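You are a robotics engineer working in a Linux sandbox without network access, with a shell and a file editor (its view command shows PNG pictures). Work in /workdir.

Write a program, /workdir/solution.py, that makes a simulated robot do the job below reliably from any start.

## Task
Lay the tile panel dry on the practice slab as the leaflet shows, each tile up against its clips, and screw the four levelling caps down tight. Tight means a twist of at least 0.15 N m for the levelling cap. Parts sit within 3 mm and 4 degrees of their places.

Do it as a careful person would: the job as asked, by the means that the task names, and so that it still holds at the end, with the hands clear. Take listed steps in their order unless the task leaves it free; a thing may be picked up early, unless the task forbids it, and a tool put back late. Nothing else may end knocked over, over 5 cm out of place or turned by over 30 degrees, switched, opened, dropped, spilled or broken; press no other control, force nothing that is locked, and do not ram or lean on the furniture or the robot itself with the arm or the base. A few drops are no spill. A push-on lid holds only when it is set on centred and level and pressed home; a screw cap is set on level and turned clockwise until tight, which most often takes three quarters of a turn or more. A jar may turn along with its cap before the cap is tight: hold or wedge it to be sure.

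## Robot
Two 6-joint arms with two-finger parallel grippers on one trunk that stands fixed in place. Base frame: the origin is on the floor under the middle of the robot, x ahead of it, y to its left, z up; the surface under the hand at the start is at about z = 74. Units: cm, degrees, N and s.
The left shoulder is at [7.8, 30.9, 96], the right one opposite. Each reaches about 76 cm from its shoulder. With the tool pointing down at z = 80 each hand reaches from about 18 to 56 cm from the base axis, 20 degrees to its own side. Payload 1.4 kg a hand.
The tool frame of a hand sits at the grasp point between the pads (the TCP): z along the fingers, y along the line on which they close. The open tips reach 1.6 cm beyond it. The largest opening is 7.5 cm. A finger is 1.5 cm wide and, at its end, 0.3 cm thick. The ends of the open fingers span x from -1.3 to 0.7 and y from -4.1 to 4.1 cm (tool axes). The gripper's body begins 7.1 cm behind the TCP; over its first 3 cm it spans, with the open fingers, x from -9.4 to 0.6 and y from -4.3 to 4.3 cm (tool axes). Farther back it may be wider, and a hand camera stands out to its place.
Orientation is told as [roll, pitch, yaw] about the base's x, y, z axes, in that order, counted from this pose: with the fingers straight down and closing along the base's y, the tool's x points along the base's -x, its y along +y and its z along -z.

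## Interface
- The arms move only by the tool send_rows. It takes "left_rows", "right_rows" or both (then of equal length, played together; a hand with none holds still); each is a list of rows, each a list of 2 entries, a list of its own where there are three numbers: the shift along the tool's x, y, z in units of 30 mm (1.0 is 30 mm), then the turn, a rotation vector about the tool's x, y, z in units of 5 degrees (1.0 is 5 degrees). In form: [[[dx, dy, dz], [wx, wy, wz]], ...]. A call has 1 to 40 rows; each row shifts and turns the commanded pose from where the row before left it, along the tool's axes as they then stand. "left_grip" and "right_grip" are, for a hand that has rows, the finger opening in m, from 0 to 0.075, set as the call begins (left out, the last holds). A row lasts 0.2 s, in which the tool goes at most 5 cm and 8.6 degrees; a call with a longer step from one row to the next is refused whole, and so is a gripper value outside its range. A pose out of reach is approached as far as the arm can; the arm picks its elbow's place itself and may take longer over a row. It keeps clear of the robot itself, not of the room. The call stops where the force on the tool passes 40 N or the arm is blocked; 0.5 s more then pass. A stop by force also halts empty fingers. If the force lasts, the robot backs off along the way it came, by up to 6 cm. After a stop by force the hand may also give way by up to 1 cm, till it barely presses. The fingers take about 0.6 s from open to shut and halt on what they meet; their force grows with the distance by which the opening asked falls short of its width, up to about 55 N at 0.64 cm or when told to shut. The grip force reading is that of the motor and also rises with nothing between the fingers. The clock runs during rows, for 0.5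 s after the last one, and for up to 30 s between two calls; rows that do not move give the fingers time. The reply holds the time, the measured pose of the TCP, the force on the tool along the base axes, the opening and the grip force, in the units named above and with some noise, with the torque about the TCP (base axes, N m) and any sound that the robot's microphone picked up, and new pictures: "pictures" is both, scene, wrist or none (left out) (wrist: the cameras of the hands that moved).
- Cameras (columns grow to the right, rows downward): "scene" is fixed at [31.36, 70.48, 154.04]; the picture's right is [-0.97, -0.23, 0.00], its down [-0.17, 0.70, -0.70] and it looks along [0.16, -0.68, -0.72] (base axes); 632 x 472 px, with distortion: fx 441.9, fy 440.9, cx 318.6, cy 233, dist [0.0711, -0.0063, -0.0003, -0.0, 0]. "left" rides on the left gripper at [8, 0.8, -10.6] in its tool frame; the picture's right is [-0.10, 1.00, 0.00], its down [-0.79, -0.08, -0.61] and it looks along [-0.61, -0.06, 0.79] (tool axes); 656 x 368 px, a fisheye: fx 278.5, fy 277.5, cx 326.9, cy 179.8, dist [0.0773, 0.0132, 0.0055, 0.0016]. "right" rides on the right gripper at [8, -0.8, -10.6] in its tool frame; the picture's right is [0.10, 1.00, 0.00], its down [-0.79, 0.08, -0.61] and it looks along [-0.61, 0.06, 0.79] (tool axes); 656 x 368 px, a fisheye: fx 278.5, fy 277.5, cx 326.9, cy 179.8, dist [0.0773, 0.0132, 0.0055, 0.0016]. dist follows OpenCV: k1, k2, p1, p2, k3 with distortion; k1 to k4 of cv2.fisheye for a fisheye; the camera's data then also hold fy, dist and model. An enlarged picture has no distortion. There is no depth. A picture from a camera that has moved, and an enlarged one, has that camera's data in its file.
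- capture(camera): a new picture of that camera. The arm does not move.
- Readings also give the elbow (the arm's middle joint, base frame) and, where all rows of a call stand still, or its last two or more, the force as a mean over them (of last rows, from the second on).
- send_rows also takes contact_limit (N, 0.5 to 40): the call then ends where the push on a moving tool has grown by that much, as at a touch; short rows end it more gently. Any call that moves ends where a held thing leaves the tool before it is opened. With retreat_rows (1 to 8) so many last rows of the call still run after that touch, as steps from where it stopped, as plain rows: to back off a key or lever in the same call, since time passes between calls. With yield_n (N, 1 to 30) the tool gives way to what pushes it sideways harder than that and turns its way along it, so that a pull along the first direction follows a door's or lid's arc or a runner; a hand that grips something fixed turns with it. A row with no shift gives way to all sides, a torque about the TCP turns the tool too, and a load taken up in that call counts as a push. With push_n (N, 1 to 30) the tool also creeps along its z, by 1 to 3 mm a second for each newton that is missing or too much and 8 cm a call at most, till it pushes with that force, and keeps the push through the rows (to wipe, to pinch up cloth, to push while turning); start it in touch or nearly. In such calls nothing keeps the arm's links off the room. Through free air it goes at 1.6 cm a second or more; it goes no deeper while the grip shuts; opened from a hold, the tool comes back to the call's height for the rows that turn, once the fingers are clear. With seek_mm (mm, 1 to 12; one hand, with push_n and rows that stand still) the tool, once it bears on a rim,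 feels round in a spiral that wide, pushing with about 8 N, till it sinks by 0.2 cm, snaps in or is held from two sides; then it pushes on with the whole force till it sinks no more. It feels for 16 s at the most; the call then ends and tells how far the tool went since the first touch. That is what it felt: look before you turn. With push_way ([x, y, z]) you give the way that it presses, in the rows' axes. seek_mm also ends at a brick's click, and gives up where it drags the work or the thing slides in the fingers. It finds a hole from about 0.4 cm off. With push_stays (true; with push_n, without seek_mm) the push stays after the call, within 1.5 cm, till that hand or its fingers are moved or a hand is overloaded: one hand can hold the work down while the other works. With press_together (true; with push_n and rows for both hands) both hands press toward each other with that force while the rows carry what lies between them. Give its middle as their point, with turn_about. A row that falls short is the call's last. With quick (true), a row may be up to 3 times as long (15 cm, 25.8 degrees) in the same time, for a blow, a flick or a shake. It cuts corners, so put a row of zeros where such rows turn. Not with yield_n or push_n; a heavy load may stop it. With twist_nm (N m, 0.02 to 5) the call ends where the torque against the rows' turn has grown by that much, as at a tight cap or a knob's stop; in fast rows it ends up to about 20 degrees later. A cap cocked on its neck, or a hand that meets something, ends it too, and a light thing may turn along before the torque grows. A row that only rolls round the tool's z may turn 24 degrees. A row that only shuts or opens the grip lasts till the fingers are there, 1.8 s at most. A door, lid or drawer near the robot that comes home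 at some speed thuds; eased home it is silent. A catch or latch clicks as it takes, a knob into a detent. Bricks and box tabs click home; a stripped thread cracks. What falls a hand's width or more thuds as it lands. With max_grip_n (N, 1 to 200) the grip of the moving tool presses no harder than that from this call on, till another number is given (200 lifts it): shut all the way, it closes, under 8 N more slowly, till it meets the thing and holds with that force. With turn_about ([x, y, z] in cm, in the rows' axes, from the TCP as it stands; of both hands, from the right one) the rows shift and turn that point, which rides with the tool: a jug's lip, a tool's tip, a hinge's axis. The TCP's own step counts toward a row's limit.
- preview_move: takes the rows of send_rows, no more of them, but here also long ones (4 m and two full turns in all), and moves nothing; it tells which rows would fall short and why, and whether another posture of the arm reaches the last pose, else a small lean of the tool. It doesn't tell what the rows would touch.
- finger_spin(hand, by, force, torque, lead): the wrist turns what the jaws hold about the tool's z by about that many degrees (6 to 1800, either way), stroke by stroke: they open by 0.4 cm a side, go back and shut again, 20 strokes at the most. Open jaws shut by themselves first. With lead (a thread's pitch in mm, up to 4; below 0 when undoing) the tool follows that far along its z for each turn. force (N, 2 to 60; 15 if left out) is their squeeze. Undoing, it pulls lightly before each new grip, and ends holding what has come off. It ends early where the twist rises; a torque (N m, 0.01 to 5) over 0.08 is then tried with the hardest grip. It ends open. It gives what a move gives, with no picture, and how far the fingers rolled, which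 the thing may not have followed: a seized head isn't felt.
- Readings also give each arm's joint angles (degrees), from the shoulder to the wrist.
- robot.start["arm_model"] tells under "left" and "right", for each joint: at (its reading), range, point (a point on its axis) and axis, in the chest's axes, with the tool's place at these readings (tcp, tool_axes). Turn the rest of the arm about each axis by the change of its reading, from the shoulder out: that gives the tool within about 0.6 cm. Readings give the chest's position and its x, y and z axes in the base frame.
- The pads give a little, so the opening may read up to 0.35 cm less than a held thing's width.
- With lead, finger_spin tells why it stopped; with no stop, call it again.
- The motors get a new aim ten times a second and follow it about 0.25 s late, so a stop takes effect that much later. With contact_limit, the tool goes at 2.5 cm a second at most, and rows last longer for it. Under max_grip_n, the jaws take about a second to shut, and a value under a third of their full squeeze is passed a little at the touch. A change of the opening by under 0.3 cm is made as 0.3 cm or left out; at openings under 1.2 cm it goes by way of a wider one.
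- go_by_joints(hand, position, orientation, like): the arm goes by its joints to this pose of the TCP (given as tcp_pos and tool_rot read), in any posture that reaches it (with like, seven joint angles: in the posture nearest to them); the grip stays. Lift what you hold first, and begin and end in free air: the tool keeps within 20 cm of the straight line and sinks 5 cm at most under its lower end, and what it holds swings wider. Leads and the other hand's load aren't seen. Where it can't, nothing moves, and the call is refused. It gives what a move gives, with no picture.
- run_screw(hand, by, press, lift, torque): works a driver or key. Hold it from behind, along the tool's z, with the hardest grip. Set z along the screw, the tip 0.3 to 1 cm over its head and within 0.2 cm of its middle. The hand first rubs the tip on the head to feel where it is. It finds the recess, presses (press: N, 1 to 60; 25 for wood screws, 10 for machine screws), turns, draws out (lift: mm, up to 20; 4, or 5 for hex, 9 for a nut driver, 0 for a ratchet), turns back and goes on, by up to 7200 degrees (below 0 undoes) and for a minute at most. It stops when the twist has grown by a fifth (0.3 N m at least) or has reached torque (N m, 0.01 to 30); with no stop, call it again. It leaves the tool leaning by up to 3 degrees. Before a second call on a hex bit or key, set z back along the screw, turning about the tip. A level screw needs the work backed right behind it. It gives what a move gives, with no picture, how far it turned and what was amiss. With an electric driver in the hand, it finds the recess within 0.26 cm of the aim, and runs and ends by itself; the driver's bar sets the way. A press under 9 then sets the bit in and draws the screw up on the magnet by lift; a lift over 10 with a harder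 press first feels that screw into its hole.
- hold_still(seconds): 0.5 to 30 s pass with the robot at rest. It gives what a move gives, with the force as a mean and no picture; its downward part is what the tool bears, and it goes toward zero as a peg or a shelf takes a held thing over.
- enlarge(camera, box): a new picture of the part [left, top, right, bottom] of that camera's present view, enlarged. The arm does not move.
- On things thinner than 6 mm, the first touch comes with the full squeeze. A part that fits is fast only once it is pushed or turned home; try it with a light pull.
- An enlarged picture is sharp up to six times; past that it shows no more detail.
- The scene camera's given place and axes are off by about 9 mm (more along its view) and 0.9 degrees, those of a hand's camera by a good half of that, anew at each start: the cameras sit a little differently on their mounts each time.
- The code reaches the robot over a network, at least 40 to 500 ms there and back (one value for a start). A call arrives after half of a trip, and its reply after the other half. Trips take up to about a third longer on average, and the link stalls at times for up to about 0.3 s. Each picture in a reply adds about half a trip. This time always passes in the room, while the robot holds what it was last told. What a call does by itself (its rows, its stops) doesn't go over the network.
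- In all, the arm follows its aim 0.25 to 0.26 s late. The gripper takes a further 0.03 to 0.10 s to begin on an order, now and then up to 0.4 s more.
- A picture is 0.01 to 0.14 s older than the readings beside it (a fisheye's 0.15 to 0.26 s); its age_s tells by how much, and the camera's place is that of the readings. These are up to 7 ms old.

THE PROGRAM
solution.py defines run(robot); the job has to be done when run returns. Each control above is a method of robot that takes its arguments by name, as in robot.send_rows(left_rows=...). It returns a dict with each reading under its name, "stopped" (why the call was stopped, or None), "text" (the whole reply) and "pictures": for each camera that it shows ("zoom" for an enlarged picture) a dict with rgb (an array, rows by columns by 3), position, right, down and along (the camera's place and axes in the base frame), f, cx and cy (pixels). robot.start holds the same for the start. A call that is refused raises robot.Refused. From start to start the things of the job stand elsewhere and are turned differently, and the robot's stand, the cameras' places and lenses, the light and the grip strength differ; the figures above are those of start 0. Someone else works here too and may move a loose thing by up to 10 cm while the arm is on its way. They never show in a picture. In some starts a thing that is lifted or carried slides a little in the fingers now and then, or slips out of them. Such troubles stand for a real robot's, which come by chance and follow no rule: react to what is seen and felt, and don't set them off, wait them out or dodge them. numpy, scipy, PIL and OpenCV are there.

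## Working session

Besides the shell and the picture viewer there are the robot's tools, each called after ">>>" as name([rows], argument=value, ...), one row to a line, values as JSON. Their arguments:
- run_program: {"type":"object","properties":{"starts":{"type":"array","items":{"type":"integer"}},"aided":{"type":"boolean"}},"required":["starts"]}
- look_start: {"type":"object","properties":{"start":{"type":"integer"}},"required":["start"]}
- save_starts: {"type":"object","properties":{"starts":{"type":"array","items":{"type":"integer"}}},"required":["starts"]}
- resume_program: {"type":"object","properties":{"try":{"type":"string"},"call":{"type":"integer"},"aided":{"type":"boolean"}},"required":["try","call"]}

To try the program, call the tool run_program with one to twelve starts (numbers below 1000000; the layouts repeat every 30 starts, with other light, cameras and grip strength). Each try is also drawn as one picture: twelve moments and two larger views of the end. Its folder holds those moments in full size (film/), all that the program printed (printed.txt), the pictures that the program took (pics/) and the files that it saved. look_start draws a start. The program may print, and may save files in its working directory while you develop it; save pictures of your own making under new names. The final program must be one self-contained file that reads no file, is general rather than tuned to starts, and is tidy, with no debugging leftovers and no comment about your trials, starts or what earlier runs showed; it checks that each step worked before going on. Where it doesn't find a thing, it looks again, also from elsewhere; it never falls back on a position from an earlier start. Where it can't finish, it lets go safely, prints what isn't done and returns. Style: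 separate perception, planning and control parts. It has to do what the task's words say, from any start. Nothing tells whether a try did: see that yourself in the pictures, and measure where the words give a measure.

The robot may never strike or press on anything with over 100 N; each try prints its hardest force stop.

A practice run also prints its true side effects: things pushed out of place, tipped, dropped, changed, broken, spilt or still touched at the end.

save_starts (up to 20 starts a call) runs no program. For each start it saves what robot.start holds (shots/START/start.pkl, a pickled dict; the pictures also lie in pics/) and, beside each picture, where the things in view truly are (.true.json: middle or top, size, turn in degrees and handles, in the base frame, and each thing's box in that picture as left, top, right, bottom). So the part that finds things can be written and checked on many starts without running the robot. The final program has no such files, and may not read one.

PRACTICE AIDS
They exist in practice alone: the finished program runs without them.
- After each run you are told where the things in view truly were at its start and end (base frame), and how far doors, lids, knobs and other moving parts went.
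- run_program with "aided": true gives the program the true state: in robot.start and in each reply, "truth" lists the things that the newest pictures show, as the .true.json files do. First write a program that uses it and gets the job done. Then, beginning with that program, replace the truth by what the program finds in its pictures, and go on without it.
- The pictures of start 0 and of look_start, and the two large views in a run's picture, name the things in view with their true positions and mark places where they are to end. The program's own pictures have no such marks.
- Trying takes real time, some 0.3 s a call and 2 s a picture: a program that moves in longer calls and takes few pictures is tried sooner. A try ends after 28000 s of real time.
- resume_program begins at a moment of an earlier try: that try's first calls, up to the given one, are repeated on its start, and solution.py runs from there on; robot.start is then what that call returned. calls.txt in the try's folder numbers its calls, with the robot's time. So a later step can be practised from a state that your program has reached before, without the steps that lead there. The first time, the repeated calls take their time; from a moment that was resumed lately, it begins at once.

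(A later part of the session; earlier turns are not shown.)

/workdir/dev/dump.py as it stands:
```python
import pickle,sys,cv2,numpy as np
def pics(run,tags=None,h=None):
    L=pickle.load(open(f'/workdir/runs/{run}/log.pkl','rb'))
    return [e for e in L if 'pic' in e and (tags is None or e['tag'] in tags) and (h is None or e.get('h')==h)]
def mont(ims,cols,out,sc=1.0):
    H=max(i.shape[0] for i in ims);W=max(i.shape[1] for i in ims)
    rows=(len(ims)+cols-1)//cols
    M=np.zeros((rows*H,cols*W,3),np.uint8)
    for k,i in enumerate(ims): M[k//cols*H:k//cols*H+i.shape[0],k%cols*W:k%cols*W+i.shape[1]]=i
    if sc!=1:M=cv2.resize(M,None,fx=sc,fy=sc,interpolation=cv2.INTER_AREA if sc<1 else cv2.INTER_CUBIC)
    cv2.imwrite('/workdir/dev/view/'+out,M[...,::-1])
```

```bash
cd /workdir/dev; cat src/82_hands.py src/20_things.py
```

```text
# =============================================================================
# Control: taking a part, setting it down, pushing it, turning a cap
# =============================================================================

GRIP_FORCE = {"tile": 45, "trim": 50, "clip": 30, "cap": 25}
WEIGHT = {"tile": 1.1, "trim": 0.4, "clip": 0.03, "cap": 0.1}
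HIGHEST_RELEASE = {"tile": 0.34, "trim": 0.42, "clip": 0.42}
DOWN_FORCE, SLIDE_FORCE, PUSH_FORCE, SCREW_FORCE = 1.2, 0.8, 1.0, 1.0
SCREW_SQUEEZE, SNUG_TWIST, TIGHT_TWIST = 55, 0.08, 0.21
RUNNING_SPEED, TIGHTENING_SPEED, TIGHTENING_ANGLE = 1.9, 0.19, 24


class Hands(Lookout):
    """What the hands do with the parts. overruns counts how often the held part has missed its guides."""

    overruns = 0

    def approach(self, route):
        """Brings a hand over a part and looks at it from there. Gives the pick, if the part is there beyond doubt.
        Each look may favour another pick, so the hand is ever less ready to change."""
        part, pick = route.part, route.pick()
        for loyalty in (1.0, 3.0, 9.0):
            if pick is None:
                break
            begun = pick
            self.travel(pick.arm, pick_hover(pick.tool), WIDEST_OPENING if pick.opening < 4 else pick.opening)
            self.scene.update(self.look(pick.arm, apply(part.pose, part.kind.shape.corners)))
            print(f"   #{REC.n} hover credit {part.credit:.2f}", part.centre, part in self.scene.parts)  # DEV
            if part not in self.scene.parts or part.credit < 0.58 - 0.04 * len(self.scene.letdowns_at(part)):
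                self.scene.note_letdown(part, pick.arm.hand, pick.tool)
                self.scene.lose(part)
                break
            pick = route.renew(begun, loyalty)
            if pick is not None and pick.is_near(begun):
                return pick
        return None

    @staticmethod
    def _close_in(arm, tool):
        """Repeats the end of a move while the arm has stuck short of it. Gives whether it has got there."""
        for _ in range(2):
            if np.all(np.abs(twist_between(tool, arm.tool)[:3]) < (0.3, 0.3, 0.18)):
                break
            arm.glide([tool], 0.3)
        print("   at", _, twist_between(tool, arm.tool))  # DEV
        return norm(twist_between(tool, arm.tool)[:3]) < 0.7

    def holds(self, arm, grip):
        return 0.08 < arm.opening and -0.45 < arm.opening - grip.width < 0.6

    def take(self, part, pick):
        """Takes a part from its hover. Gives whether the hand holds it; till it does, the try counts as a letdown."""
        arm = pick.arm
        self.scene.note_letdown(part, arm.hand, pick.tool)
        arm.glide([backed_off(pick.tool, 3.2), backed_off(pick.tool, 1.0), pick.tool], (1.0, 0.9, 0.5), pick.opening)
        arrived = self._close_in(arm, pick.tool)
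        if arrived:
            arm.grip(0.0, max_grip_n=GRIP_FORCE[part.kind.sort])
        print("   width", arm.opening, pick.grip.width)  # DEV
        if arrived and self.holds(arm, pick.grip):
            self.scene.letdowns.pop()
            self.held, self.grip = part, grip_made(part, pick, arm.tool, arm.opening)
            self.taken, self.overruns = self.grip, 0
            arm.load = WEIGHT[part.kind.sort], apply(inverse(self.grip.tool), part.kind.shape.centre)
        else:
            arm.grip(pick.opening)
        arm.glide([backed_off(arm.tool, 3.0)], 0.8)
        return self.held is not None

    def measure_grip(self, arm):
        """Looks how the part sits in the hand. Gives by how far its corners differ from what was thought."""
        part, corners = self.held, self.held.kind.shape.corners
        look = self.look(arm, apply(arm.tool @ inverse(self.grip.tool), corners))
        if not self.holds(arm, self.grip):
            raise Stopped("the part has slipped out")
        thought = part.pose = look.tool @ inverse(self.grip.tool)
        found, slid = find_in_hand(part.kind, look.tool @ inverse(self.taken.tool), look, self.scene.others(part))
        if found is not None:
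            part.pose, self.grip = found, Grip(inverse(found) @ look.tool, self.grip.width)
            self.taken = self.grip if slid else self.taken
        print(f"   #{REC.n} grip", found is not None, "SLID" * slid, twist_between(inverse(look.tool) @ thought, inverse(self.grip.tool)), look.anchored)  # DEV
        REC.note(tag="grip", kind=part.kind.name, pose=part.pose, guess=thought)  # DEV
        return np.linalg.norm(apply(part.pose, corners) - apply(thought, corners), axis=1).max()

    def bring(self, route, arm, aside):
        """Carries the held part to over where it is to be set down. Gives the put, if there is one."""
        for _ in range(3):
            put = route.put(arm, self.grip, aside)
            if put is None:
                break
            self.travel(arm, put.poses[0] @ self.grip.tool)
            if self.measure_grip(arm) < 0.6:
                break
        return put

    def descend(self, arm, put):
        """Lowers the held part in stages till it touches down. Gives False if it comes to rest too high."""
        touch, height = put.poses[1], put.way.height
        corners = self.held.kind.shape.corners
        print("   hover", twist_between(put.poses[0], self.held.pose))  # DEV
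        for level in np.linspace(height, -0.2, 2 + int(height / 1.3))[1:]:
            arm.glide([shifted(touch, UP * level) @ self.grip.tool], 0.4)
            heights = (apply(arm.tool @ inverse(self.grip.tool), corners) - apply(touch, corners))[:, 2]
            rise = heights.max() - max(level, 0)
            print(f"   level {level:.1f} rise {rise:.2f}", twist_between(shifted(touch, UP * max(level, 0)), arm.tool @ inverse(self.grip.tool)))  # DEV
            if rise > (1.0 if not put.is_final else 0.6 if level > 0 else 0.48):
                return False
        return True

    def slide(self, arm, stage, goal):
        """Pushes the held part down and up against its guides. Gives by how much its bearing point misses its mark.
        A part that has run past its guides may sit higher in the hand than it seems, and is aimed lower."""
        point = apply(inverse(goal @ self.grip.tool), stage.point)
        aim = shifted(goal, 0.12 * stage.push - (0.1 + 0.3 * min(self.overruns, 2)) * UP)
        force = SLIDE_FORCE * stage.push - DOWN_FORCE * UP
        for _ in range(4):
            arm.glide([aim @ self.grip.tool], 0.2 if stage.push.any() else 1.2, press=(force, point))
            miss, yaw = apply(arm.tool, point) - stage.point, twist_between(goal @ self.grip.tool, arm.tool)[5]
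            beyond = miss * stage.push
            print("   slide", force, "miss", miss, twist_between(goal @ self.grip.tool, arm.tool)[3:])  # DEV
            if not stage.push.any() or beyond.max() > 0.5 or (beyond.min() > -0.08 and abs(yaw) < 0.9):
                break
            force = force + 0.7 * stage.push * (beyond < -0.08)
            aim = turned_about(aim, -UP * yaw * 0.8 * (abs(yaw) > 0.6), stage.point)
        return miss

    def guide_in(self, arm, stage, goal):
        """Slides the held part on to a stage. Gives False if it runs well past its guides, or if a tile
        is caught short of them or tips in the fingers."""
        miss = self.slide(arm, stage, goal)
        beyond = miss * stage.push
        if beyond.max() > 0.75:
            self.overruns += 1
            return False
        return self.held.kind.sort != "tile" or (beyond.min() > -0.11 and miss[2] > -0.4)

    def seat(self, arm, put, leeway):
        """Takes the held part along its way. Gives whether it is to be let go where it has got to:
        low enough, and within some leeway of its guides."""
        stages = zip(put.way.stages[1:], put.poses[2:])
        if not self.descend(arm, put):
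            return False
        if put.way.binds:
            with contextlib.suppress(Stopped):
                for stage, goal in stages:
                    self.slide(arm, stage, goal)
            return True
        if not all(self.guide_in(arm, stage, goal) for stage, goal in stages):
            return False
        if not put.is_final:
            return True
        self.measure_grip(arm)
        print("   seen", twist_between(put.poses[-1], self.held.pose))  # DEV
        miss = twist_between(put.poses[-1], self.held.pose)[:3]
        return miss[2] < HIGHEST_RELEASE[self.held.kind.sort] and np.abs(miss * put.way.stages[-1].push).max() < leeway

    def set_down(self, route, arm, tries):
        """Carries the held part on and lets go of it; after that many tries at its place, on a spare spot.
        A miss that keeps coming back is likely an error of sight, so the leeway grows from try to try.
        Gives the put, or None if the part is still held."""
        for count in range(tries + 2):
            put = self.bring(route, arm, aside=count >= tries)
            if put is None:
                continue
            print(f"  #{REC.n} put", put.is_final, desc(put.poses[-1] @ self.grip.tool), round(put.cost, 1), put.way.stages[-1].push)  # DEV
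            if self.seat(arm, put, 0.45 + 0.17 * count):
                self.release(arm, put.way.rest)
                return put
            route.place.disturbed |= put.is_final
            arm.relax()
            arm.glide([shifted(arm.tool, UP * put.way.height)], 0.5)
        return None

    def release(self, arm, rest):
        """Lets go of the held part, which should come to rest at that pose, and backs off."""
        part, grip = self.held, self.grip
        self.held = self.grip = arm.load = None
        part.pose, part.spread = rest, spread_of(0.15, 1.5)
        terrain = Terrain(self.scene.others(part))
        gap = min((RELEASE_GAP, 0.4, 0.7),
                  key=lambda gap: terrain.crowding(arm.tool[None], grip.width, grip.opening(gap))[0] - gap)
        self._withdraw(arm, grip.opening(gap))

    @staticmethod
    def _withdraw(arm, opening):
        arm.relax()
        arm.grip(opening)
        arm.glide([backed_off(arm.tool, 1.5), backed_off(arm.tool, 5.0)], (0.5, 1.2))
        arm.grip(WIDEST_OPENING)

    def let_go(self):
        """Sets the held part down on whatever lies under it."""
        arm, part = self.busy[0], self.held
        hanging = arm.tool @ inverse(self.grip.tool)
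        drop = Terrain(self.scene.others(part)).gaps(hanging[None], part.kind.shape.skin[0], (0.0,))[0][0]
        with contextlib.suppress(Stopped):
            arm.glide([shifted(arm.tool, -UP * drop)], 0.5)
        self.release(arm, arm.tool @ inverse(self.grip.tool))

    def push(self, push, distance):
        """Pushes a part over that distance, up to its stop."""
        arm = push.arm
        start, end = (shifted(push.tool, push.direction * way) for way in (-PUSH_RUN_UP, distance + 0.1))
        self.travel(arm, shifted(start, UP * 2.5), push.opening)
        self.look(arm)
        arm.glide([start], 0.5)
        if self._close_in(arm, start):
            arm.glide([push.tool], 0.25)
            for strength in PUSH_FORCE * np.array([1.0, 1.8, 2.6]):
                arm.glide([end], 0.2, press=(push.direction * strength, UP * FINGER_TIP))
                print("   pushed", strength, twist_between(end, arm.tool))  # DEV
                if twist_between(arm.tool, end)[:3] @ push.direction < 0.2:
                    break
            arm.relax()
        back = shifted(arm.tool, -push.direction * 0.5)
        arm.glide([back, shifted(back, UP * 4.5)], (0.4, 1.2))
        arm.grip(WIDEST_OPENING)

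    def _reach_round(self, stroke, angle, height):
        """Brings the open jaws round a cap."""
        self.travel(stroke.arm, backed_off(stroke.at(angle, height), 3.0), stroke.opening)
        self.look(stroke.arm)
        stroke.arm.glide([stroke.at(angle, height)], 0.7)

    @staticmethod
    def _turn(stroke, start, end, height, speed, twist):
        """Grips a cap anew at one angle of a stroke and turns it to another, or till it withstands a twist (N m).
        The hand bears down, so that the cap does not pull its clip out of the pocket.
        Gives how far it has turned, and whether it has met that twist."""
        arm, press, running = stroke.arm, (-UP * SCREW_FORCE, stroke.grip_point), speed > TIGHTENING_SPEED
        back = stroke.arc(stroke.angle_of(arm.tool), start, height)
        arm.glide(back, RUNNING_SPEED, stroke.opening, max_grip_n=SCREW_SQUEEZE)
        arm.cancel_drift(6)
        try:
            arm.glide(stroke.arc(start, end, height, THREAD_PITCH), speed, 0.0, press,
                      surge=2.0 * running, max_grip_n=SCREW_SQUEEZE, twist_nm=twist)
        except Stopped as stop:
            print(f"   #{REC.n} h {height:.2f} twist {twist:.2f} met after {stroke.angle_of(arm.tool) - start:.1f}", str(stop)[:60])  # DEV
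            if "torque" not in str(stop):
                raise
            return stroke.angle_of(arm.tool) - start, True
        print(f"   #{REC.n} h {height:.2f} twist {twist:.2f} Mz {arm.moment[2]:.2f} w {arm.opening}", twist_between(stroke.at(end, height - THREAD_PITCH * (end - start) / 360), arm.tool))  # DEV
        if not running or abs(end - stroke.angle_of(arm.tool)) > 1.5:
            arm.relax()
        return end - start, False

    def _tighten(self, stroke, height):
        """Turns a cap slowly till it withstands the full twist from the outset. Gives False if it still runs freely."""
        start, free_turns = (stroke.angle - TIGHTENING_ANGLE) / 2, 0
        for _ in range(6):
            turned, met = self._turn(stroke, start, start + TIGHTENING_ANGLE, height, TIGHTENING_SPEED, TIGHT_TWIST)
            free_turns += not met
            if (met and turned < 6) or free_turns == 2:
                break
        return met

    def screw(self, stroke, cap):
        """Runs a cap down till it is snug, and then tightens it. Gives whether it has got tight."""
        height, snug_twist, tight = stroke.height_of(cap), SNUG_TWIST, False
        self._reach_round(stroke, 0, height)
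        for _ in range(math.ceil((height + 0.6) / THREAD_PITCH * 360 / stroke.angle) + 1):
            speed = RUNNING_SPEED if height > 0.3 else RUNNING_SPEED / 2
            turned, snug = self._turn(stroke, 0, stroke.angle, height, speed, snug_twist)
            height -= THREAD_PITCH * turned / 360
            cap.pose = flat_pose(stroke.foot + UP * max(height, 0.0))
            if snug:
                snug_twist = min(1.3 * snug_twist, 0.15)
                if tight := self._tighten(stroke, height):
                    break
        self._withdraw(stroke.arm, stroke.opening)
        return tight

    def unscrew(self, stroke, cap):
        """Loosens a cap by one stroke."""
        height = stroke.height_of(cap)
        self._reach_round(stroke, stroke.angle, height)
        self._turn(stroke, stroke.angle, 0, height, RUNNING_SPEED, 4 * TIGHT_TWIST)
        self._withdraw(stroke.arm, stroke.opening)

    def recover(self):
        """After a stop: notes whether the held part has slipped out, and lifts the hands clear."""
        for arm in self.busy:
            with contextlib.suppress(Stopped):
                arm.relax()
            if self.held is not None and not self.holds(arm, self.grip):
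                self.held.pose = arm.tool @ inverse(self.grip.tool)
                self.scene.lose(self.held)
                self.held = self.grip = arm.load = None
            with contextlib.suppress(Stopped):
                if self.held is None:
                    arm.grip(arm.opening + 0.6)
                arm.glide([backed_off(arm.tool, 3.0)], 0.8)


# =============================================================================
# The things of the job. The work frame lies on the middle of the slab's top, with x across the
# slab away from the robot and y along it. A part's frame lies in the middle of its underside.
# =============================================================================

SLAB_HALF = (11.54, 17.555)
TABLE_Z, BOARD_Z = -2.2, -1.0
SLAB_Z_IN_BASE, BACK_OF_BENCH = 76.2, 15.5
ROW_PITCH, TILE_PITCH = 5.36, 10.36
POCKET_HALF, POCKET_DEPTH = (1.553, 1.849), 0.2
GROOVE_HALF, GROOVE_DEPTH, GROOVE_Y = (7.925, 0.534), 0.3, 15.996
POCKETS = [(i * ROW_PITCH / 2, j * TILE_PITCH / 2) for i in (1, -1) for j in (1, -1)]
GROOVES = [(0.0, GROOVE_Y), (0.0, -GROOVE_Y)]
TILE_THICKNESS, STRAP_TOP, CAP_HEIGHT = 1.0, 3.12, 3.4
THREAD_LENGTH, THREAD_PITCH = 1.25, 0.3


def over_slab(points, margin=0.0):
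    return (np.abs(points[..., :2]) < np.add(SLAB_HALF, margin)).all(axis=-1)


def rim(centre, half, around_hollow):
    """The four lines round an oblong on the slab's top, each with the direction off that top."""
    corners = np.array(oblong(*half, 0.0, centre))
    sides = zip(corners, np.roll(corners, -1, axis=0))
    return [(a, b, unit(np.cross(UP, b - a)) * (1 if around_hollow else -1)) for a, b in sides]


def slab_shape():
    lines = rim((0.0, 0.0), SLAB_HALF, False)
    lines += [line for centre in POCKETS for line in rim(centre, POCKET_HALF, True)]
    lines += [line for centre in GROOVES for line in rim(centre, GROOVE_HALF, True)]
    return Shape([block(*SLAB_HALF, TABLE_Z, 0.0)], 0.5, lines)


def clip_shape():
    strap = Solid(oblong(0.145, 0.73, 0.19) + oblong(0.145, 0.73, 2.86) + oblong(0.04, 0.52, STRAP_TOP))
    rib = Solid(oblong(1.31, 0.14, 0.19) + oblong(1.31, 0.14, 0.62) + oblong(1.31, 0.02, 0.8))
    return Shape([block(1.5, 1.8, 0.0, 0.17), strap, rib], 0.3)


def loop(corners, facing, outward, solid):
    """Marks round a face; the faces next to it look outward, or inward round a hole."""
    corners = np.array(corners)
    return [(a, b, facing, unit(unit(np.cross(b - a, UP)) * outward + facing * (outward < 0)), solid)
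            for a, b in zip(corners, np.roll(corners, -1, axis=0))]


def cap_shape():
    flange = Solid(ring(1.88, 0.0) + ring(1.88, 0.49) + ring(1.31, 1.08))
    body = Solid(ring(1.32, 1.08) + ring(1.32, CAP_HEIGHT))
    marks = (loop(ring(0.77, CAP_HEIGHT, 12), UP, -1, 1) + loop(ring(0.8, 0.35, 12), -UP, -1, 0)
             + loop(ring(1.88, 0.49), UP, 1, 0))
    return Shape([flange, body], 0.4, marks=marks)


def tile_shape():
    solid = Solid(oblong(2.37, 4.87, 0.0) + oblong(2.5, 5.0, 0.13) + oblong(2.5, 5.0, 0.92) + oblong(2.42, 4.92, 1.0))
    return Shape([solid], 0.5, marks=loop(oblong(2.47, 4.97, 0.97), UP, 1, 0))


def trim_shape():
    solid = Solid(oblong(7.765, 0.415, 0.0) + oblong(7.85, 0.5, 0.085)
                  + oblong(7.85, 0.5, 1.25) + oblong(7.85, 0.45, 1.3))
    return Shape([solid], 0.17, most_points=32)


@dataclass(eq=False)
class Kind:
    """A kind of thing. Its colours are blobs in the space of log(r/g), log(b/g) and the log of
    the brightness, all against the slab's grey: each is a middle and three widths.
    growth tells by how many pixels its outline usually looks too wide."""
    name: str
    sort: str
    shape: Shape
    colours: list
    growth: float = 0.0

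    def glare(self):
        """The blobs on the way from its colour to white, where a face mirrors a light."""
        middle = np.array(self.colours[0][0])
        widths = (0.045, 0.06, 0.2) + np.abs(middle) * (0.08, 0.08, 0.0)
        return [(middle + share * ((0.0, 0.0, 0.2) - middle), widths) for share in (0.25, 0.5, 0.75, 1.0)]


TILE_SHAPE = tile_shape()
SLAB = Kind("slab", "slab", slab_shape(), [((0, 0, -0.1), (0.12, 0.12, 0.45))])
WHITE = Kind("white tile", "tile", TILE_SHAPE, [((0.0, 0.015, 0.13), (0.04, 0.07, 0.15)),
                                                ((0.07, -0.1, -0.35), (0.035, 0.05, 0.2))])
GREEN = Kind("green tile", "tile", TILE_SHAPE, [((-0.33, -0.12, -0.7), (0.08, 0.06, 0.35)),
                                                ((-0.16, -0.05, -0.25), (0.04, 0.04, 0.15))], -0.8)
BLACK = Kind("black tile", "tile", TILE_SHAPE, [((0.01, 0.01, -0.85), (0.035, 0.05, 0.25))], -0.35)
TRIM = Kind("edge trim", "trim", trim_shape(),
            [((0.2, -0.6, -0.35), (0.04, 0.07, 0.3)), ((0.38, -0.9, -0.8), (0.06, 0.15, 0.3))])
CLIP = Kind("levelling clip", "clip", clip_shape(), [((0.24, -1.55, -0.55), (0.06, 0.3, 0.4)),
                                                    ((0.1, -0.95, -0.15), (0.05, 0.15, 0.25))])
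CAP = Kind("levelling cap", "cap", cap_shape(), [((1.1, -0.17, -0.95), (0.17, 0.13, 0.4)),
                                                ((1.0, -0.1, -1.9), (0.17, 0.13, 0.3))])
STOCK = {CLIP: 4, CAP: 4, GREEN: 4, WHITE: 4, BLACK: 1, TRIM: 2}


@dataclass(eq=False)
class Part:
    kind: Kind
    pose: np.ndarray
    spread: np.ndarray = None
    credit: float = 0.0
    placed: bool = False

    @property
    def centre(self):
        return apply(self.pose, self.kind.shape.centre)

    @property
    def skin(self):
        return apply(self.pose, self.kind.shape.skin[0])

    def distance(self, points):
        return self.kind.shape.distance(apply(inverse(self.pose), points))


# A finger in the tool frame, with y counted outward from its pad. Its sections, from the tip on,
# are z, least x, greatest x and thickness; its outline is the one that the hand's camera sees.
FINGER_TIP = 1.46
FINGER_SECTIONS = [(FINGER_TIP, -0.6, 0.6, 0.28), (-1.4, -3.1, 0.6, 0.76), (-4.0, -6.0, 0.6, 1.9),
                   (-4.7, -9.4, 0.6, 2.2), (-6.6, -9.4, 0.6, 2.5)]
FINGER_OUTLINE = [(-3.98, 0.148, -2.53), (-1.86, 0.004, -0.15), (-0.557, 0.0, 1.297), (-0.228, 0.003, 1.336),
                  (0.488, 0.006, 1.342), (0.598, 0.234, 1.339), (0.567, 0.311, 1.155), (0.581, 0.759, -1.403),
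                  (0.603, 1.46, -3.12)]
WIDEST_OPENING = 7.5


@functools.lru_cache(maxsize=64)
def hand_shape(opening):
    """The gripper with its fingers that far open, in the tool frame."""
    def corners(side, z, least, greatest, thickness):
        return [(x, side * (opening / 2 + y), z) for x in (least, greatest) for y in (0, thickness)]

    fingers = [Solid(corners(side, *a) + corners(side, *b))
               for side in (1, -1) for a, b in zip(FINGER_SECTIONS, FINGER_SECTIONS[1:])]
    return Shape(fingers + [block(5.1, 4.3, -10.1, -6.1, (-4.4, 0.0))], 0.4)


def open_fingers(opening):
    lines = []
    for side in (1, -1):
        points = (np.array(FINGER_OUTLINE) + Y_AXIS * opening / 2) * (1, side, 1)
        outward = [-side * Y_AXIS] * 4 + [UP] + [side * Y_AXIS] * 3
        lines += zip(points, points[1:], outward)
    shape = Shape([block(2.0, opening / 2, -3.0, 1.4)], 0.15, lines)
    return Kind("fingers", "hand", shape, [((0, 0, -1.5), (0.2, 0.2, 0.5))])
```

```bash
cd /workdir/dev; cat src/80_skills.py; cat src/60_room.py
```

```text
# =============================================================================
# Control: looking about
# =============================================================================

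PARKING = (28.0, 42.0, 96.0)
FIRST_VIEWS = [((36, 12, 97), -20, 10), ((34, 22, 104), -30, 25), ((36, 4, 102), 0, 20), ((40, 26, 98), -55, 10)]
SLAB_VIEWS = [(24, -30, 10, 0), (20, -85, 0, 12), (22, 45, 15, -10), (19, 0, 28, 0)]
BOARD_VIEWS = [(6, 26, 10), (6, 38, 10), (-13, 38, 0), (-13, 26, 0)]
CLOSE_VIEWS = [(-80, 0), (0, 0), (-45, 15), (40, 10)]


class Lookout:
    """Both arms, one at a time, and the scene that they keep in view. held is the part in the
    busy arm's hand and grip tells how it sits there; taken tells how it sat when it was taken, or last slid."""

    def __init__(self, robot):
        self.arms = [Arm(robot, hand) for hand in ("left", "right")]
        self.scene = Scene()
        self.busy = list(self.arms)
        self.held = self.grip = self.taken = None

    def _move(self, arm, posture, opening=None):
        points = [finger_points(*sorted((round(arm.opening, 1), round(opening or arm.opening, 1)))), HAND_BODY]
        if self.held is not None:
            shape = self.held.kind.shape
            points.append(apply(inverse(self.grip.tool), np.r_[shape.corners, shape.points]))
        terrain = Terrain(self.scene.others(self.held))
        way = passage(arm.calibration, terrain, arm.posture, posture, np.concatenate(points))
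        arm.travel(way, [2.5] + [3.0 if self.held else 4.0] * (len(way) - 3) + [1.2, 1.2], opening)

    def park(self, arm):
        self._move(arm, arm.linkage.joints(pose(np.multiply(PARKING, (1, arm.side, 1)), tool_rotation(0))))
        self.busy.remove(arm)

    def use(self, arm):
        for other in [other for other in self.busy if other is not arm]:
            self.park(other)
        if arm not in self.busy:
            arm.take_aim()
        self.busy = [arm]

    def travel(self, arm, tool, opening=None):
        self.use(arm)
        if self.held is None:
            arm.cancel_drift(20)
        self._move(arm, arm.calibration.joints(tool), opening)

    def look(self, arm, closely=None):
        """Takes pictures, and corrects the arm's calibration if the slab shows in them."""
        look = arm.look(closely)
        if self.held is not None:
            self.held.pose = look.tool @ inverse(self.grip.tool)
        before = look.tool  # DEV
        look.anchored = arm.eye.learn_from_slab(look, self.scene.parts)
        REC.note(tag="look", hand=arm.hand, eye=look.eye, tool=look.tool, pred=before, ok=look.anchored, fit=arm.eye.last and (arm.eye.last.agreement, arm.eye.last.seen), grey=arm.eye.grey, w=look.opening, nv=len(look.views), parts=[(p.kind.name, p.pose, p.placed) for p in self.scene.parts])  # DEV
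        return look

    def view(self, arm, point, distance, yaw, tilt, roll=0.0, closely=None):
        """A look at a point, or None where the arm can't get one."""
        tool = viewpoint(arm.calibration, np.array(point, float), distance, yaw, tilt, roll)
        if tool is None:
            return None
        self.travel(arm, tool, WIDEST_OPENING)
        return self.look(arm, closely)

    def find_slab(self, arm):
        self.use(arm)
        for position, yaw, tilt in FIRST_VIEWS:
            if arm.eye.knows_slab:
                break
            tool = pose(np.multiply(position, (1, arm.side, 1)), tool_rotation(yaw * arm.side, tilt))
            self._move(arm, arm.linkage.joints(tool), WIDEST_OPENING)
            arm.eye.find_slab(arm.picture(), arm.joints, arm.slack, arm.opening)
        return arm.eye.knows_slab

    def calibrate(self, arm):
        """Learns the arm's errors from looks at the slab and at its own fingers."""
        fingers_seen = 0
        for distance, yaw, tilt, roll in SLAB_VIEWS:
            look = self.view(arm, (0, 3 * arm.side, 0), distance, yaw * arm.side, tilt, roll * arm.side)
            if look is not None and fingers_seen < 2:
                arm.enlarge(look, apply(look.tool, [(0, 4.5, 1.5), (0, -4.5, -2)]))
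                fingers_seen += arm.eye.learn_from_fingers(look)

    def survey(self, arm):
        for x, y, tilt in BOARD_VIEWS:
            look = self.view(arm, (x, y * arm.side, BOARD_Z), 30, 0, tilt)
            if look is not None:
                self.scene.update(look)

    def nearest_arm(self, point):
        """The arm whose shoulder is nearest to a point; the busy one is kept unless it is much farther."""
        return min(self.arms, key=lambda arm: norm(arm.calibration.shoulder - point) - 8 * (arm in self.busy))

    def search_round(self, point, kind):
        """Looks for what is lacking of a kind: first round a point, then all over the bench.
        The longer that takes, the less sure a find has to be."""
        spots = [np.array((x, y, BOARD_Z)) for x in (-14, 0, 14) for y in range(-45, 46, 15)]
        spots.sort(key=lambda spot: norm(spot - point))
        for count, (spot, yaw) in enumerate([(point, 0), (point, 40), (point, -40)] + [(spot, 0) for spot in spots]):
            if kind not in self.scene.lacking(0.9 - 0.04 * count):
                break
            look = self.view(self.nearest_arm(spot), spot, 26, yaw, 10)
            if look is not None:
                self.scene.update(look, kind)
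            print(f"   #{REC.n} search", [(p.centre.round(1).tolist(), round(p.credit, 2)) for p in self.scene.parts if p.kind is kind and not p.placed])  # DEV
        return kind not in self.scene.lacking()

    def inspect(self, place, part, from_here=False):
        """Looks at a part from one side after another till it is plain whether it sits in a place.
        Gives None if it does not show; one that sat there before is taken to do so unless it plainly doesn't."""
        guess, level, looks, credits = part.pose, place.levelled(part), [], []
        for yaw, tilt in [(None, None)] * from_here + CLOSE_VIEWS:
            corners = apply(part.pose, part.kind.shape.corners)
            arm = self.busy[0] if yaw is None else self.nearest_arm(part.centre)
            look = self.look(arm, corners) if yaw is None else self.view(
                arm, part.centre, 15 + part.kind.shape.radius / 2, yaw * arm.side, tilt, closely=corners)
            if look is None or not look.anchored:
                print(f"   #{REC.n} inspect", yaw, "no look" if look is None else "not anchored")  # DEV
                continue
            looks.append(look)
            credits = self.scene.refine(part, guess, level, looks)
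            print(f"   #{REC.n} inspect", yaw, np.array(credits), place.error(part), "sd", np.sqrt(np.diag(part.spread)), place.admits(part), place.is_plain(part)); REC.note(tag="rest", kind=part.kind.name, pose=part.pose, place=place.pose)  # DEV
            harmless = place.admits(part) or place.gap(part) > LARGEST_GAP
            well_seen = sum(credits) > (1.0 if part.kind is TRIM else 0.75)
            if well_seen and place.is_plain(part) and (harmless or len(credits) > 2):
                break
        if credits and (harmless or place.is_plain(part) or not part.placed):
            part.credit = max(credits)
            return place.admits(part)
        part.pose = guess
        gone = 2 * sum(self.scene.is_gone(part, look) for look in looks) > len(looks)
        return True if part.placed and not gone else None


# =============================================================================
# Planning: where the hand has room, and what the arms reach
# =============================================================================

HOPELESS = 30.0
HOUSING_POINTS = [(x, y, z) for x in np.linspace(-9.4, 0.6, 8) for y in np.linspace(-4.3, 4.3, 7) for z in (-7.1, -10.1)
                  if x in (-9.4, 0.6) or abs(y) == 4.3]
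CAMERA_POINTS = [(x, y, z) for x, z in ((9.0, -9.84), (10.5, -11.8), (5.0, -10.5)) for y in (-2.0, -0.7, 0.7, 2.0)]
WRIST_POINTS = [(x - 4.4, y, z) for depth in (-14.0, -19.0) for x, y, z in ring(4.8, depth, 10)]
HAND_BODY = np.array(HOUSING_POINTS + CAMERA_POINTS + WRIST_POINTS)


@functools.lru_cache(maxsize=64)
def finger_points(closed, opened):
    """Points along the edges of the fingers, over all the way between two openings."""
    sections = np.array(FINGER_SECTIONS[::-1]).T
    points = []
    for z in np.r_[np.linspace(FINGER_TIP, -1.4, 8), np.linspace(-2.0, -5.0, 5)]:
        least, greatest, thickness = (np.interp(z, sections[0], column) for column in sections[1:])
        ys = np.linspace(closed / 2 + 0.1, opened / 2 + thickness, 3 if z > -1 else 2)
        xs = np.linspace(least, greatest, 3 if z > 1 else 2)
        points += [(x, side * y, z) for x in xs for y in ys for side in (1, -1)]
    return np.array(points)


class Terrain:
    """The height of whatever lies about, as maps that are grown sideways by several margins.

    The boards are not looked for: their level counts everywhere, except round a part to be taken
    that is seen to lie lower."""

    CELL, LOW, HIGH = 0.15, np.array([-36.0, -68.0]), np.array([30.0, 66.0])
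    MARGINS = (0.0, 0.1, 0.35, 0.7, 1.6)

    def __init__(self, parts, taken=None):
        heights = np.full(np.ceil((self.HIGH - self.LOW) / self.CELL).astype(int), BOARD_Z, np.float32)
        self._raise(heights, Part(SLAB, np.eye(4)))
        for centres, half, depth in (POCKETS, POCKET_HALF, POCKET_DEPTH), (GROOVES, GROOVE_HALF, GROOVE_DEPTH):
            for centre in centres:
                heights[self._patch(np.array(oblong(*half, 0.0, centre)))[0]] = -depth
        for part in parts:
            self._raise(heights, part)
        if taken is not None:
            self._sink(heights, taken)
        self.maps = np.stack([cv2.dilate(heights, cv2.getStructuringElement(cv2.MORPH_ELLIPSE, (size, size)))
                              for size in (2 * round(margin / self.CELL) + 1 for margin in self.MARGINS)])

    def _cells(self, points):
        return ((np.clip(points[..., :2], self.LOW, self.HIGH - self.CELL) - self.LOW) / self.CELL).astype(int)

    def _patch(self, corners, border=0.0):
        """The cells round some points, and where they lie."""
        low, high = self._cells(corners.min(axis=0) - border), self._cells(corners.max(axis=0) + border) + 1
        cells = np.s_[low[0]:high[0], low[1]:high[1]]
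        return cells, (np.stack(np.mgrid[cells], -1) + 0.5) * self.CELL + self.LOW

    def _raise(self, heights, part):
        for solid in part.kind.shape.solids:
            cells, places = self._patch(apply(part.pose, solid.corners))
            planes = solid.planes @ inverse(part.pose)
            slope = np.where(np.abs(planes[:, 2]) < 1e-4, 1e-4, planes[:, 2])
            levels = -(places @ planes[:, :2].T + planes[:, 3]) / slope
            top, bottom = levels[..., slope > 0].min(axis=-1), levels[..., slope < 0].max(axis=-1)
            heights[cells] = np.where(top > bottom, np.maximum(heights[cells], top), heights[cells])

    def _sink(self, heights, part):
        corners = apply(part.pose, part.kind.shape.corners)
        patch, lowest = heights[self._patch(corners, 3.0)[0]], corners[:, 2].min()
        ground = (patch == BOARD_Z) | (patch < lowest + 0.15)
        patch[ground] = np.minimum(patch[ground], lowest)

    def heights(self, points, margin=0.0):
        cells = self._cells(points)
        return self.maps[self.MARGINS.index(margin)][cells[..., 0], cells[..., 1]]

    def gaps(self, poses, points, margins):
        """For each margin and each pose, the least height over the terrain of points that ride with it."""
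        poses = np.float32(poses)
        placed = np.float32(points) @ poses[:, :3, :3].transpose(0, 2, 1) + poses[:, None, :3, 3]
        cells = self._cells(placed)
        index = cells[..., 0] * self.maps.shape[2] + cells[..., 1]
        return [(placed[..., 2] - self.maps[self.MARGINS.index(margin)].take(index)).min(axis=1) for margin in margins]

    def crowding(self, tools, closed, opened):
        """A cost for how near the hand comes to things, at each of some poses."""
        fingers = self.gaps(tools, finger_points(closed, opened), (0.1, 0.35, 0.7))
        touch, close, near = (np.clip(-gap, 0, 1) for gap in fingers)
        body, round_body = self.gaps(tools, HAND_BODY, (0.7, 1.6))
        front = (tools[:, 0, :3] @ HAND_BODY[::5].T).max(axis=1) + tools[:, 0, 3]
        return (45 * touch + 2.0 * np.minimum(4 * close, 1) + 0.5 * np.minimum(4 * near, 1)
                + 40 * np.clip(0.6 - body, 0, 1) + np.clip(1 - round_body / 2.2, 0, 1) ** 2
                + (np.maximum(front - BACK_OF_BENCH, 0) / 4) ** 2)


def strain(calibration, tools):
    """A cost for how near poses of the tool bring an arm to the ends of its joints, or to a barred posture."""
    joints = calibration.rough_joints(tools)
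    spare = np.minimum(joints - LOWEST_JOINTS, HIGHEST_JOINTS - joints)
    cost = (np.maximum(1 - spare / (12, 12, 18, 10, 25, 12), 0) ** 2).sum(axis=-1) * 1.5
    for posture in calibration.linkage.barred:
        cost += 5 * np.exp(-(((joints - posture) / (10, 10, 14, 20, 25, 50)) ** 2).sum(axis=-1))
    return np.where(spare.min(axis=-1) > 4.0, cost, np.inf)


def viewpoint(calibration, point, distance, yaw, tilt, roll=0.0):
    """A pose from which the hand's camera sees a point, turned as nearly as asked as the arm allows."""
    options = list(itertools.product((0, -20, 20, -40, 40), (0, -10, 10, 20, 30), (0, 3, 6, 10, 15, 20)))
    inward = unit((calibration.shoulder - point) * (1, 1, 0))
    tools = []
    for more_yaw, more_tilt, back in options:
        rotation = tool_rotation(yaw + more_yaw, tilt + more_tilt, roll)
        position = point + inward * back - rotation @ (calibration.camera()[:3, 3] + distance * unit((-0.37, 0, 0.93)))
        tools.append(pose(np.maximum(position, (-np.inf, -np.inf, 6.5)), rotation))
    costs = strain(calibration, np.array(tools)) + ((np.array(options) / (30, 18, 6)) ** 2).sum(axis=1)
    return tools[np.argmin(costs)] if np.isfinite(costs.min()) else None


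def passage(calibration, terrain, start, goal, points, headroom=1.3):
    """Postures from one to another, raised so that points that ride with the tool clear the terrain."""
    count = 3 + int(np.abs(goal - start).max() / 4)
    postures = np.linspace(start, goal, count)
    for _ in range(2):
        tools = np.array([calibration.tool(posture, 0.0) for posture in postures])
        lifts = ndimage.maximum_filter1d(np.maximum(headroom - terrain.gaps(tools, points, (1.6,))[0], 0), 3)
        for posture, lift in zip(postures, lifts):
            posture += np.degrees(lift / (calibration.linkage.levers(posture)[1] + 40)) * np.array([0, -1, 0, 1, 0, 0])
    return [*np.minimum(postures, HIGHEST_JOINTS - 2), goal]
```

```bash
cd /workdir/dev; cat lib.py; echo ------; cat t80.py; echo ------; cat t81.py; echo -----; cat rec.py; ls /workdir/ | head -30; ls /workdir/runs 2>/dev/null | tail -14
```

```text
import sys;sys.path.insert(0,"/workdir/dev")
import glob,pickle,time,sys,os
for f in sorted(glob.glob('/workdir/dev/src/*.py')): exec(compile(open(f).read(),f,'exec'))
np.set_printoptions(precision=2,suppress=True,linewidth=170)
from dump import mont
def draw(im,kind,placed,look,view,others=(),col=(0,255,255),sc=1):
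    vis=visible_edges(kind.shape,placed,look,others);t=Trace(kind,placed,look,view,vis,2)
    if t.count:
        for p,o in zip(t.pixels,t.outline):cv2.circle(im,tuple(int(round(((x+.5)*sc-.5)*8)) for x in p),8,col if o else (255,0,255),-1,cv2.LINE_AA,3)
def img(view,sc=1):
    im=np.clip(view.image*175,0,255).astype(np.uint8)
    return cv2.resize(im,None,fx=sc,fy=sc,interpolation=cv2.INTER_CUBIC) if sc!=1 else im.copy()
def drawres(im,kind,placed,look,view,others=(),sc=1):
    vis=visible_edges(kind.shape,placed,look,others);t=Trace(kind,placed,look,view,vis,3)
    if not t.count:return
    o,st=t.matches(np.zeros(t.count),2.2);noise=np.hypot(0.35,0.015*np.linalg.norm(t.gain,axis=1))
    for p,oo,s,n,ol in zip(t.pixels,o,st,noise,t.outline):
        col=((0,255,0) if ol else (0,200,255)) if abs(oo)<2.2*n and s>0.12 else (255,0,0) if s>0.12 else (255,0,255)
        cv2.circle(im,tuple(int(round(((x+.5)*sc-.5)*8)) for x in p),9,col,-1,cv2.LINE_AA,3)
def records(run):
    d=run if run.startswith('/') else '/workdir/runs/'+run;out=[];n=0
    with open(d+'/rec.pkl','rb') as f:
        while True:
            try:e=pickle.load(f)
            except EOFError:break
            if e[0] not in('note','refused'):
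                if e[0]!='start':n+=1
                e[2]['_n']=n;e[2]['_d']=d
            out.append(e)
    files={k:iter(sorted(glob.glob(f'{d}/pics/*_{k}.png'),key=lambda f:int(os.path.basename(f).split('_')[0]))) for k in('left','right','scene','zoom')}
    for e in out:
        if e[0] not in('note','refused'):
            for k,p in e[2]['pictures'].items():p['file']=next(files[k],None)
    return out
def with_rgb(r):
    r=dict(r);r['pictures']={k:dict(p,rgb=cv2.imread(p['file'])[...,::-1].copy()) for k,p in r['pictures'].items()};return r
class End(BaseException):pass
class Replay:
    class Refused(Exception):pass
    def __init__(s,run,stop=None):
        s.L=[e for e in records(run) if e[0]!='note'];s.start=with_rgb(s.L[0][2]);s.i=0;s.n=0;s.stop=stop
    def note(s,**kw):pass
    def __getattr__(s,name):
        def g(**kw):
            s.i+=1
            if s.i>=len(s.L) or (s.stop and s.n>=s.stop):raise End('end')
            e=s.L[s.i]
            if e[0]=='refused':raise s.Refused(e[2])
            if e[0]!=name:raise End(f'diverged at {s.n+1}: {name} vs {e[0]}')
            s.n+=1;return with_rgb(e[2])
        return g
------
exec(open('/workdir/dev/lib.py').read())
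run,a,b=sys.argv[1],int(sys.argv[2]),int(sys.argv[3])
for e in records(run):
    if e[0] in('note','refused'):continue
    n=e[2].get('_n',0)
    if a<=n<=b and e[0]=='send_rows':
        h='left' if 'left_rows' in e[1] else 'right';t=e[2]['text']
        msg=[l for l in t.split('\n') if 'reach' in l or 'stopped' in l or 'clear' in l]
        print(n,h,len(e[1][h+'_rows']),e[2][h+'_tcp_pos'],e[2][h+'_tool_rot'],e[2][h+'_joint angles'],[m[:200] for m in msg])
------
exec(open('/workdir/dev/lib.py').read())
import re
out=[];ok=[]
for d in sorted(glob.glob('/workdir/runs/0[12]*_start*')):
    if not os.path.exists(d+'/rec.pkl') or int(os.path.basename(d)[:3])<15:continue
    with open(d+'/rec.pkl','rb') as f:
        while True:
            try:e=pickle.load(f)
            except Exception:break
            if e[0]!='send_rows':continue
            h='left' if 'left_rows' in e[1] else 'right';t=e[2]['text'];q=np.delete(e[2][h+'_joint angles'],2)
            if 'out of reach' in t:out.append((os.path.basename(d),h,q,re.findall(r'\(row \d+: ([^;]*)',t)[:1],e[2][h+'_tcp_pos']))
            else:ok.append((h,q))
pickle.dump((out,ok),open('/tmp/reach.pkl','wb'))
for d,h,q,w,p in out:
    L=Linkage(1 if h=='left' else -1,(0,0,96));pts,T=L.chain(q);B=apply(T,HAND_BODY)
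    print(d,h[0],q.round(0),w[0][-14:] if w else '',np.array(p).round(0),'wrist',pts[3].round(0),'fore',pts[2].round(0),'body minx',B[B[:,0].argmin()].round(0))
print(len(ok))
-----


# ---- dev recorder
import pickle as _pk,copy as _cp,time as _tm,os as _os,datetime as _dt
_T0=_dt.datetime.now();_LIMIT=72*60
def _real():return (_dt.datetime.now()-_T0).total_seconds()
class _Enough(BaseException):pass
np.set_printoptions(precision=2,suppress=True,linewidth=170)
def desc(T):
    y=T[:3,1];return f'{T[:3,3].round(1)} yaw{math.degrees(math.atan2(-y[0],y[1])):.0f} t{math.degrees(math.asin(-T[2,0])):.0f} r{math.degrees(math.asin(y[2])):.0f}'
_ARM=('aim','joints','slack','goal','opening','bend')
class _Rec:
    def __init__(s,robot):
        s._r=robot;s.Refused=robot.Refused;s.start=robot.start;s._f=open('rec.pkl','wb');s.n=0;s.t=0;s._put('start',{},robot.start)
    def _put(s,name,kw,r):
        r=dict(r);r['pictures']={k:{a:b for a,b in p.items() if a!='rgb'} for k,p in r.get('pictures',{}).items()}
        if name=='start':s._start=r
        _pk.dump((name,kw,r),s._f);s._f.flush()
    def note(s,**kw):_pk.dump(('note',kw,s.n),s._f);s._f.flush()
    def checkpoint(s,job):
        h=job.hands;P=job.scene.parts;print(f'-- #{s.n} t {s.t:.0f} real {_real():.0f} cpu {_tm.process_time():.0f}')
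        if h.held is None:s.note(tag='ck',start=s._start,n=s.n,busy=[a.hand for a in h.busy],
            arms=[dict({k:getattr(a,k) for k in _ARM},cal=(a.calibration.state,a.calibration.spread,a.calibration.base),grey=a.eye.grey,lag=(a.lag.weights,a.lag.spread)) for a in h.arms],
            parts=[(p.kind.name,p.pose,p.spread,p.credit,p.placed) for p in P],places=[(P.index(p.part) if p.part in P else None,p.tries,getattr(p,'tight',False)) for p in job.places])
    def restore(s,ck):
        s.start=s._start=ck['start'];job=Job(s);h=job.hands;K={k.name:k for k in STOCK}
        for a,d in zip(h.arms,ck['arms']):
            for k in _ARM:setattr(a,k,d[k])
            a.calibration.state,a.calibration.spread,a.calibration.base=d['cal'];a.eye.grey=d['grey'];a.eye.knows_slab=True;a.lag.weights,a.lag.spread=d['lag']
        h.busy=[a for a in h.arms if a.hand in ck['busy']];job.scene.parts=P=[Part(K[p[0]],*p[1:]) for p in ck['parts']]
        for p,(i,t,tight) in zip(job.places,ck['places']):p.part=None if i is None else P[i];p.tries=t;p.tight=tight
        return job
    def __getattr__(s,name):
        f=getattr(s._r,name)
        def g(**kw):
            if _real()>_LIMIT:raise _Enough()
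            try:r=f(**kw)
            except s.Refused as e:
                _pk.dump(('refused',kw,str(e)),s._f);raise
            s.n+=1;s.t=r.get('time',s.t);s._put(name,kw,r);return r
        return g
_run=run
def run(robot):
    global REC
    REC=_Rec(robot)
    import sys;out=sys.stdout;sys.stdout=open('log.txt','w',buffering=1)
    try:_run(REC)
    except _Enough:print('TIME LIMIT')
    finally:
        print(f'END #{REC.n} t {REC.t:.0f} real {_real():.0f} cpu {_tm.process_time():.0f}');sys.stdout=out;print(''.join(open('log.txt').readlines()[-2:])[-260:])
__pycache__
dev
pics
runs
shots
solution.py
start0
023_start231
023_start237
024_start0
024_start12
024_start14
024_start16
024_start19
024_start2
024_start215
024_start221
024_start23
024_start24
024_start28
024_start8
```

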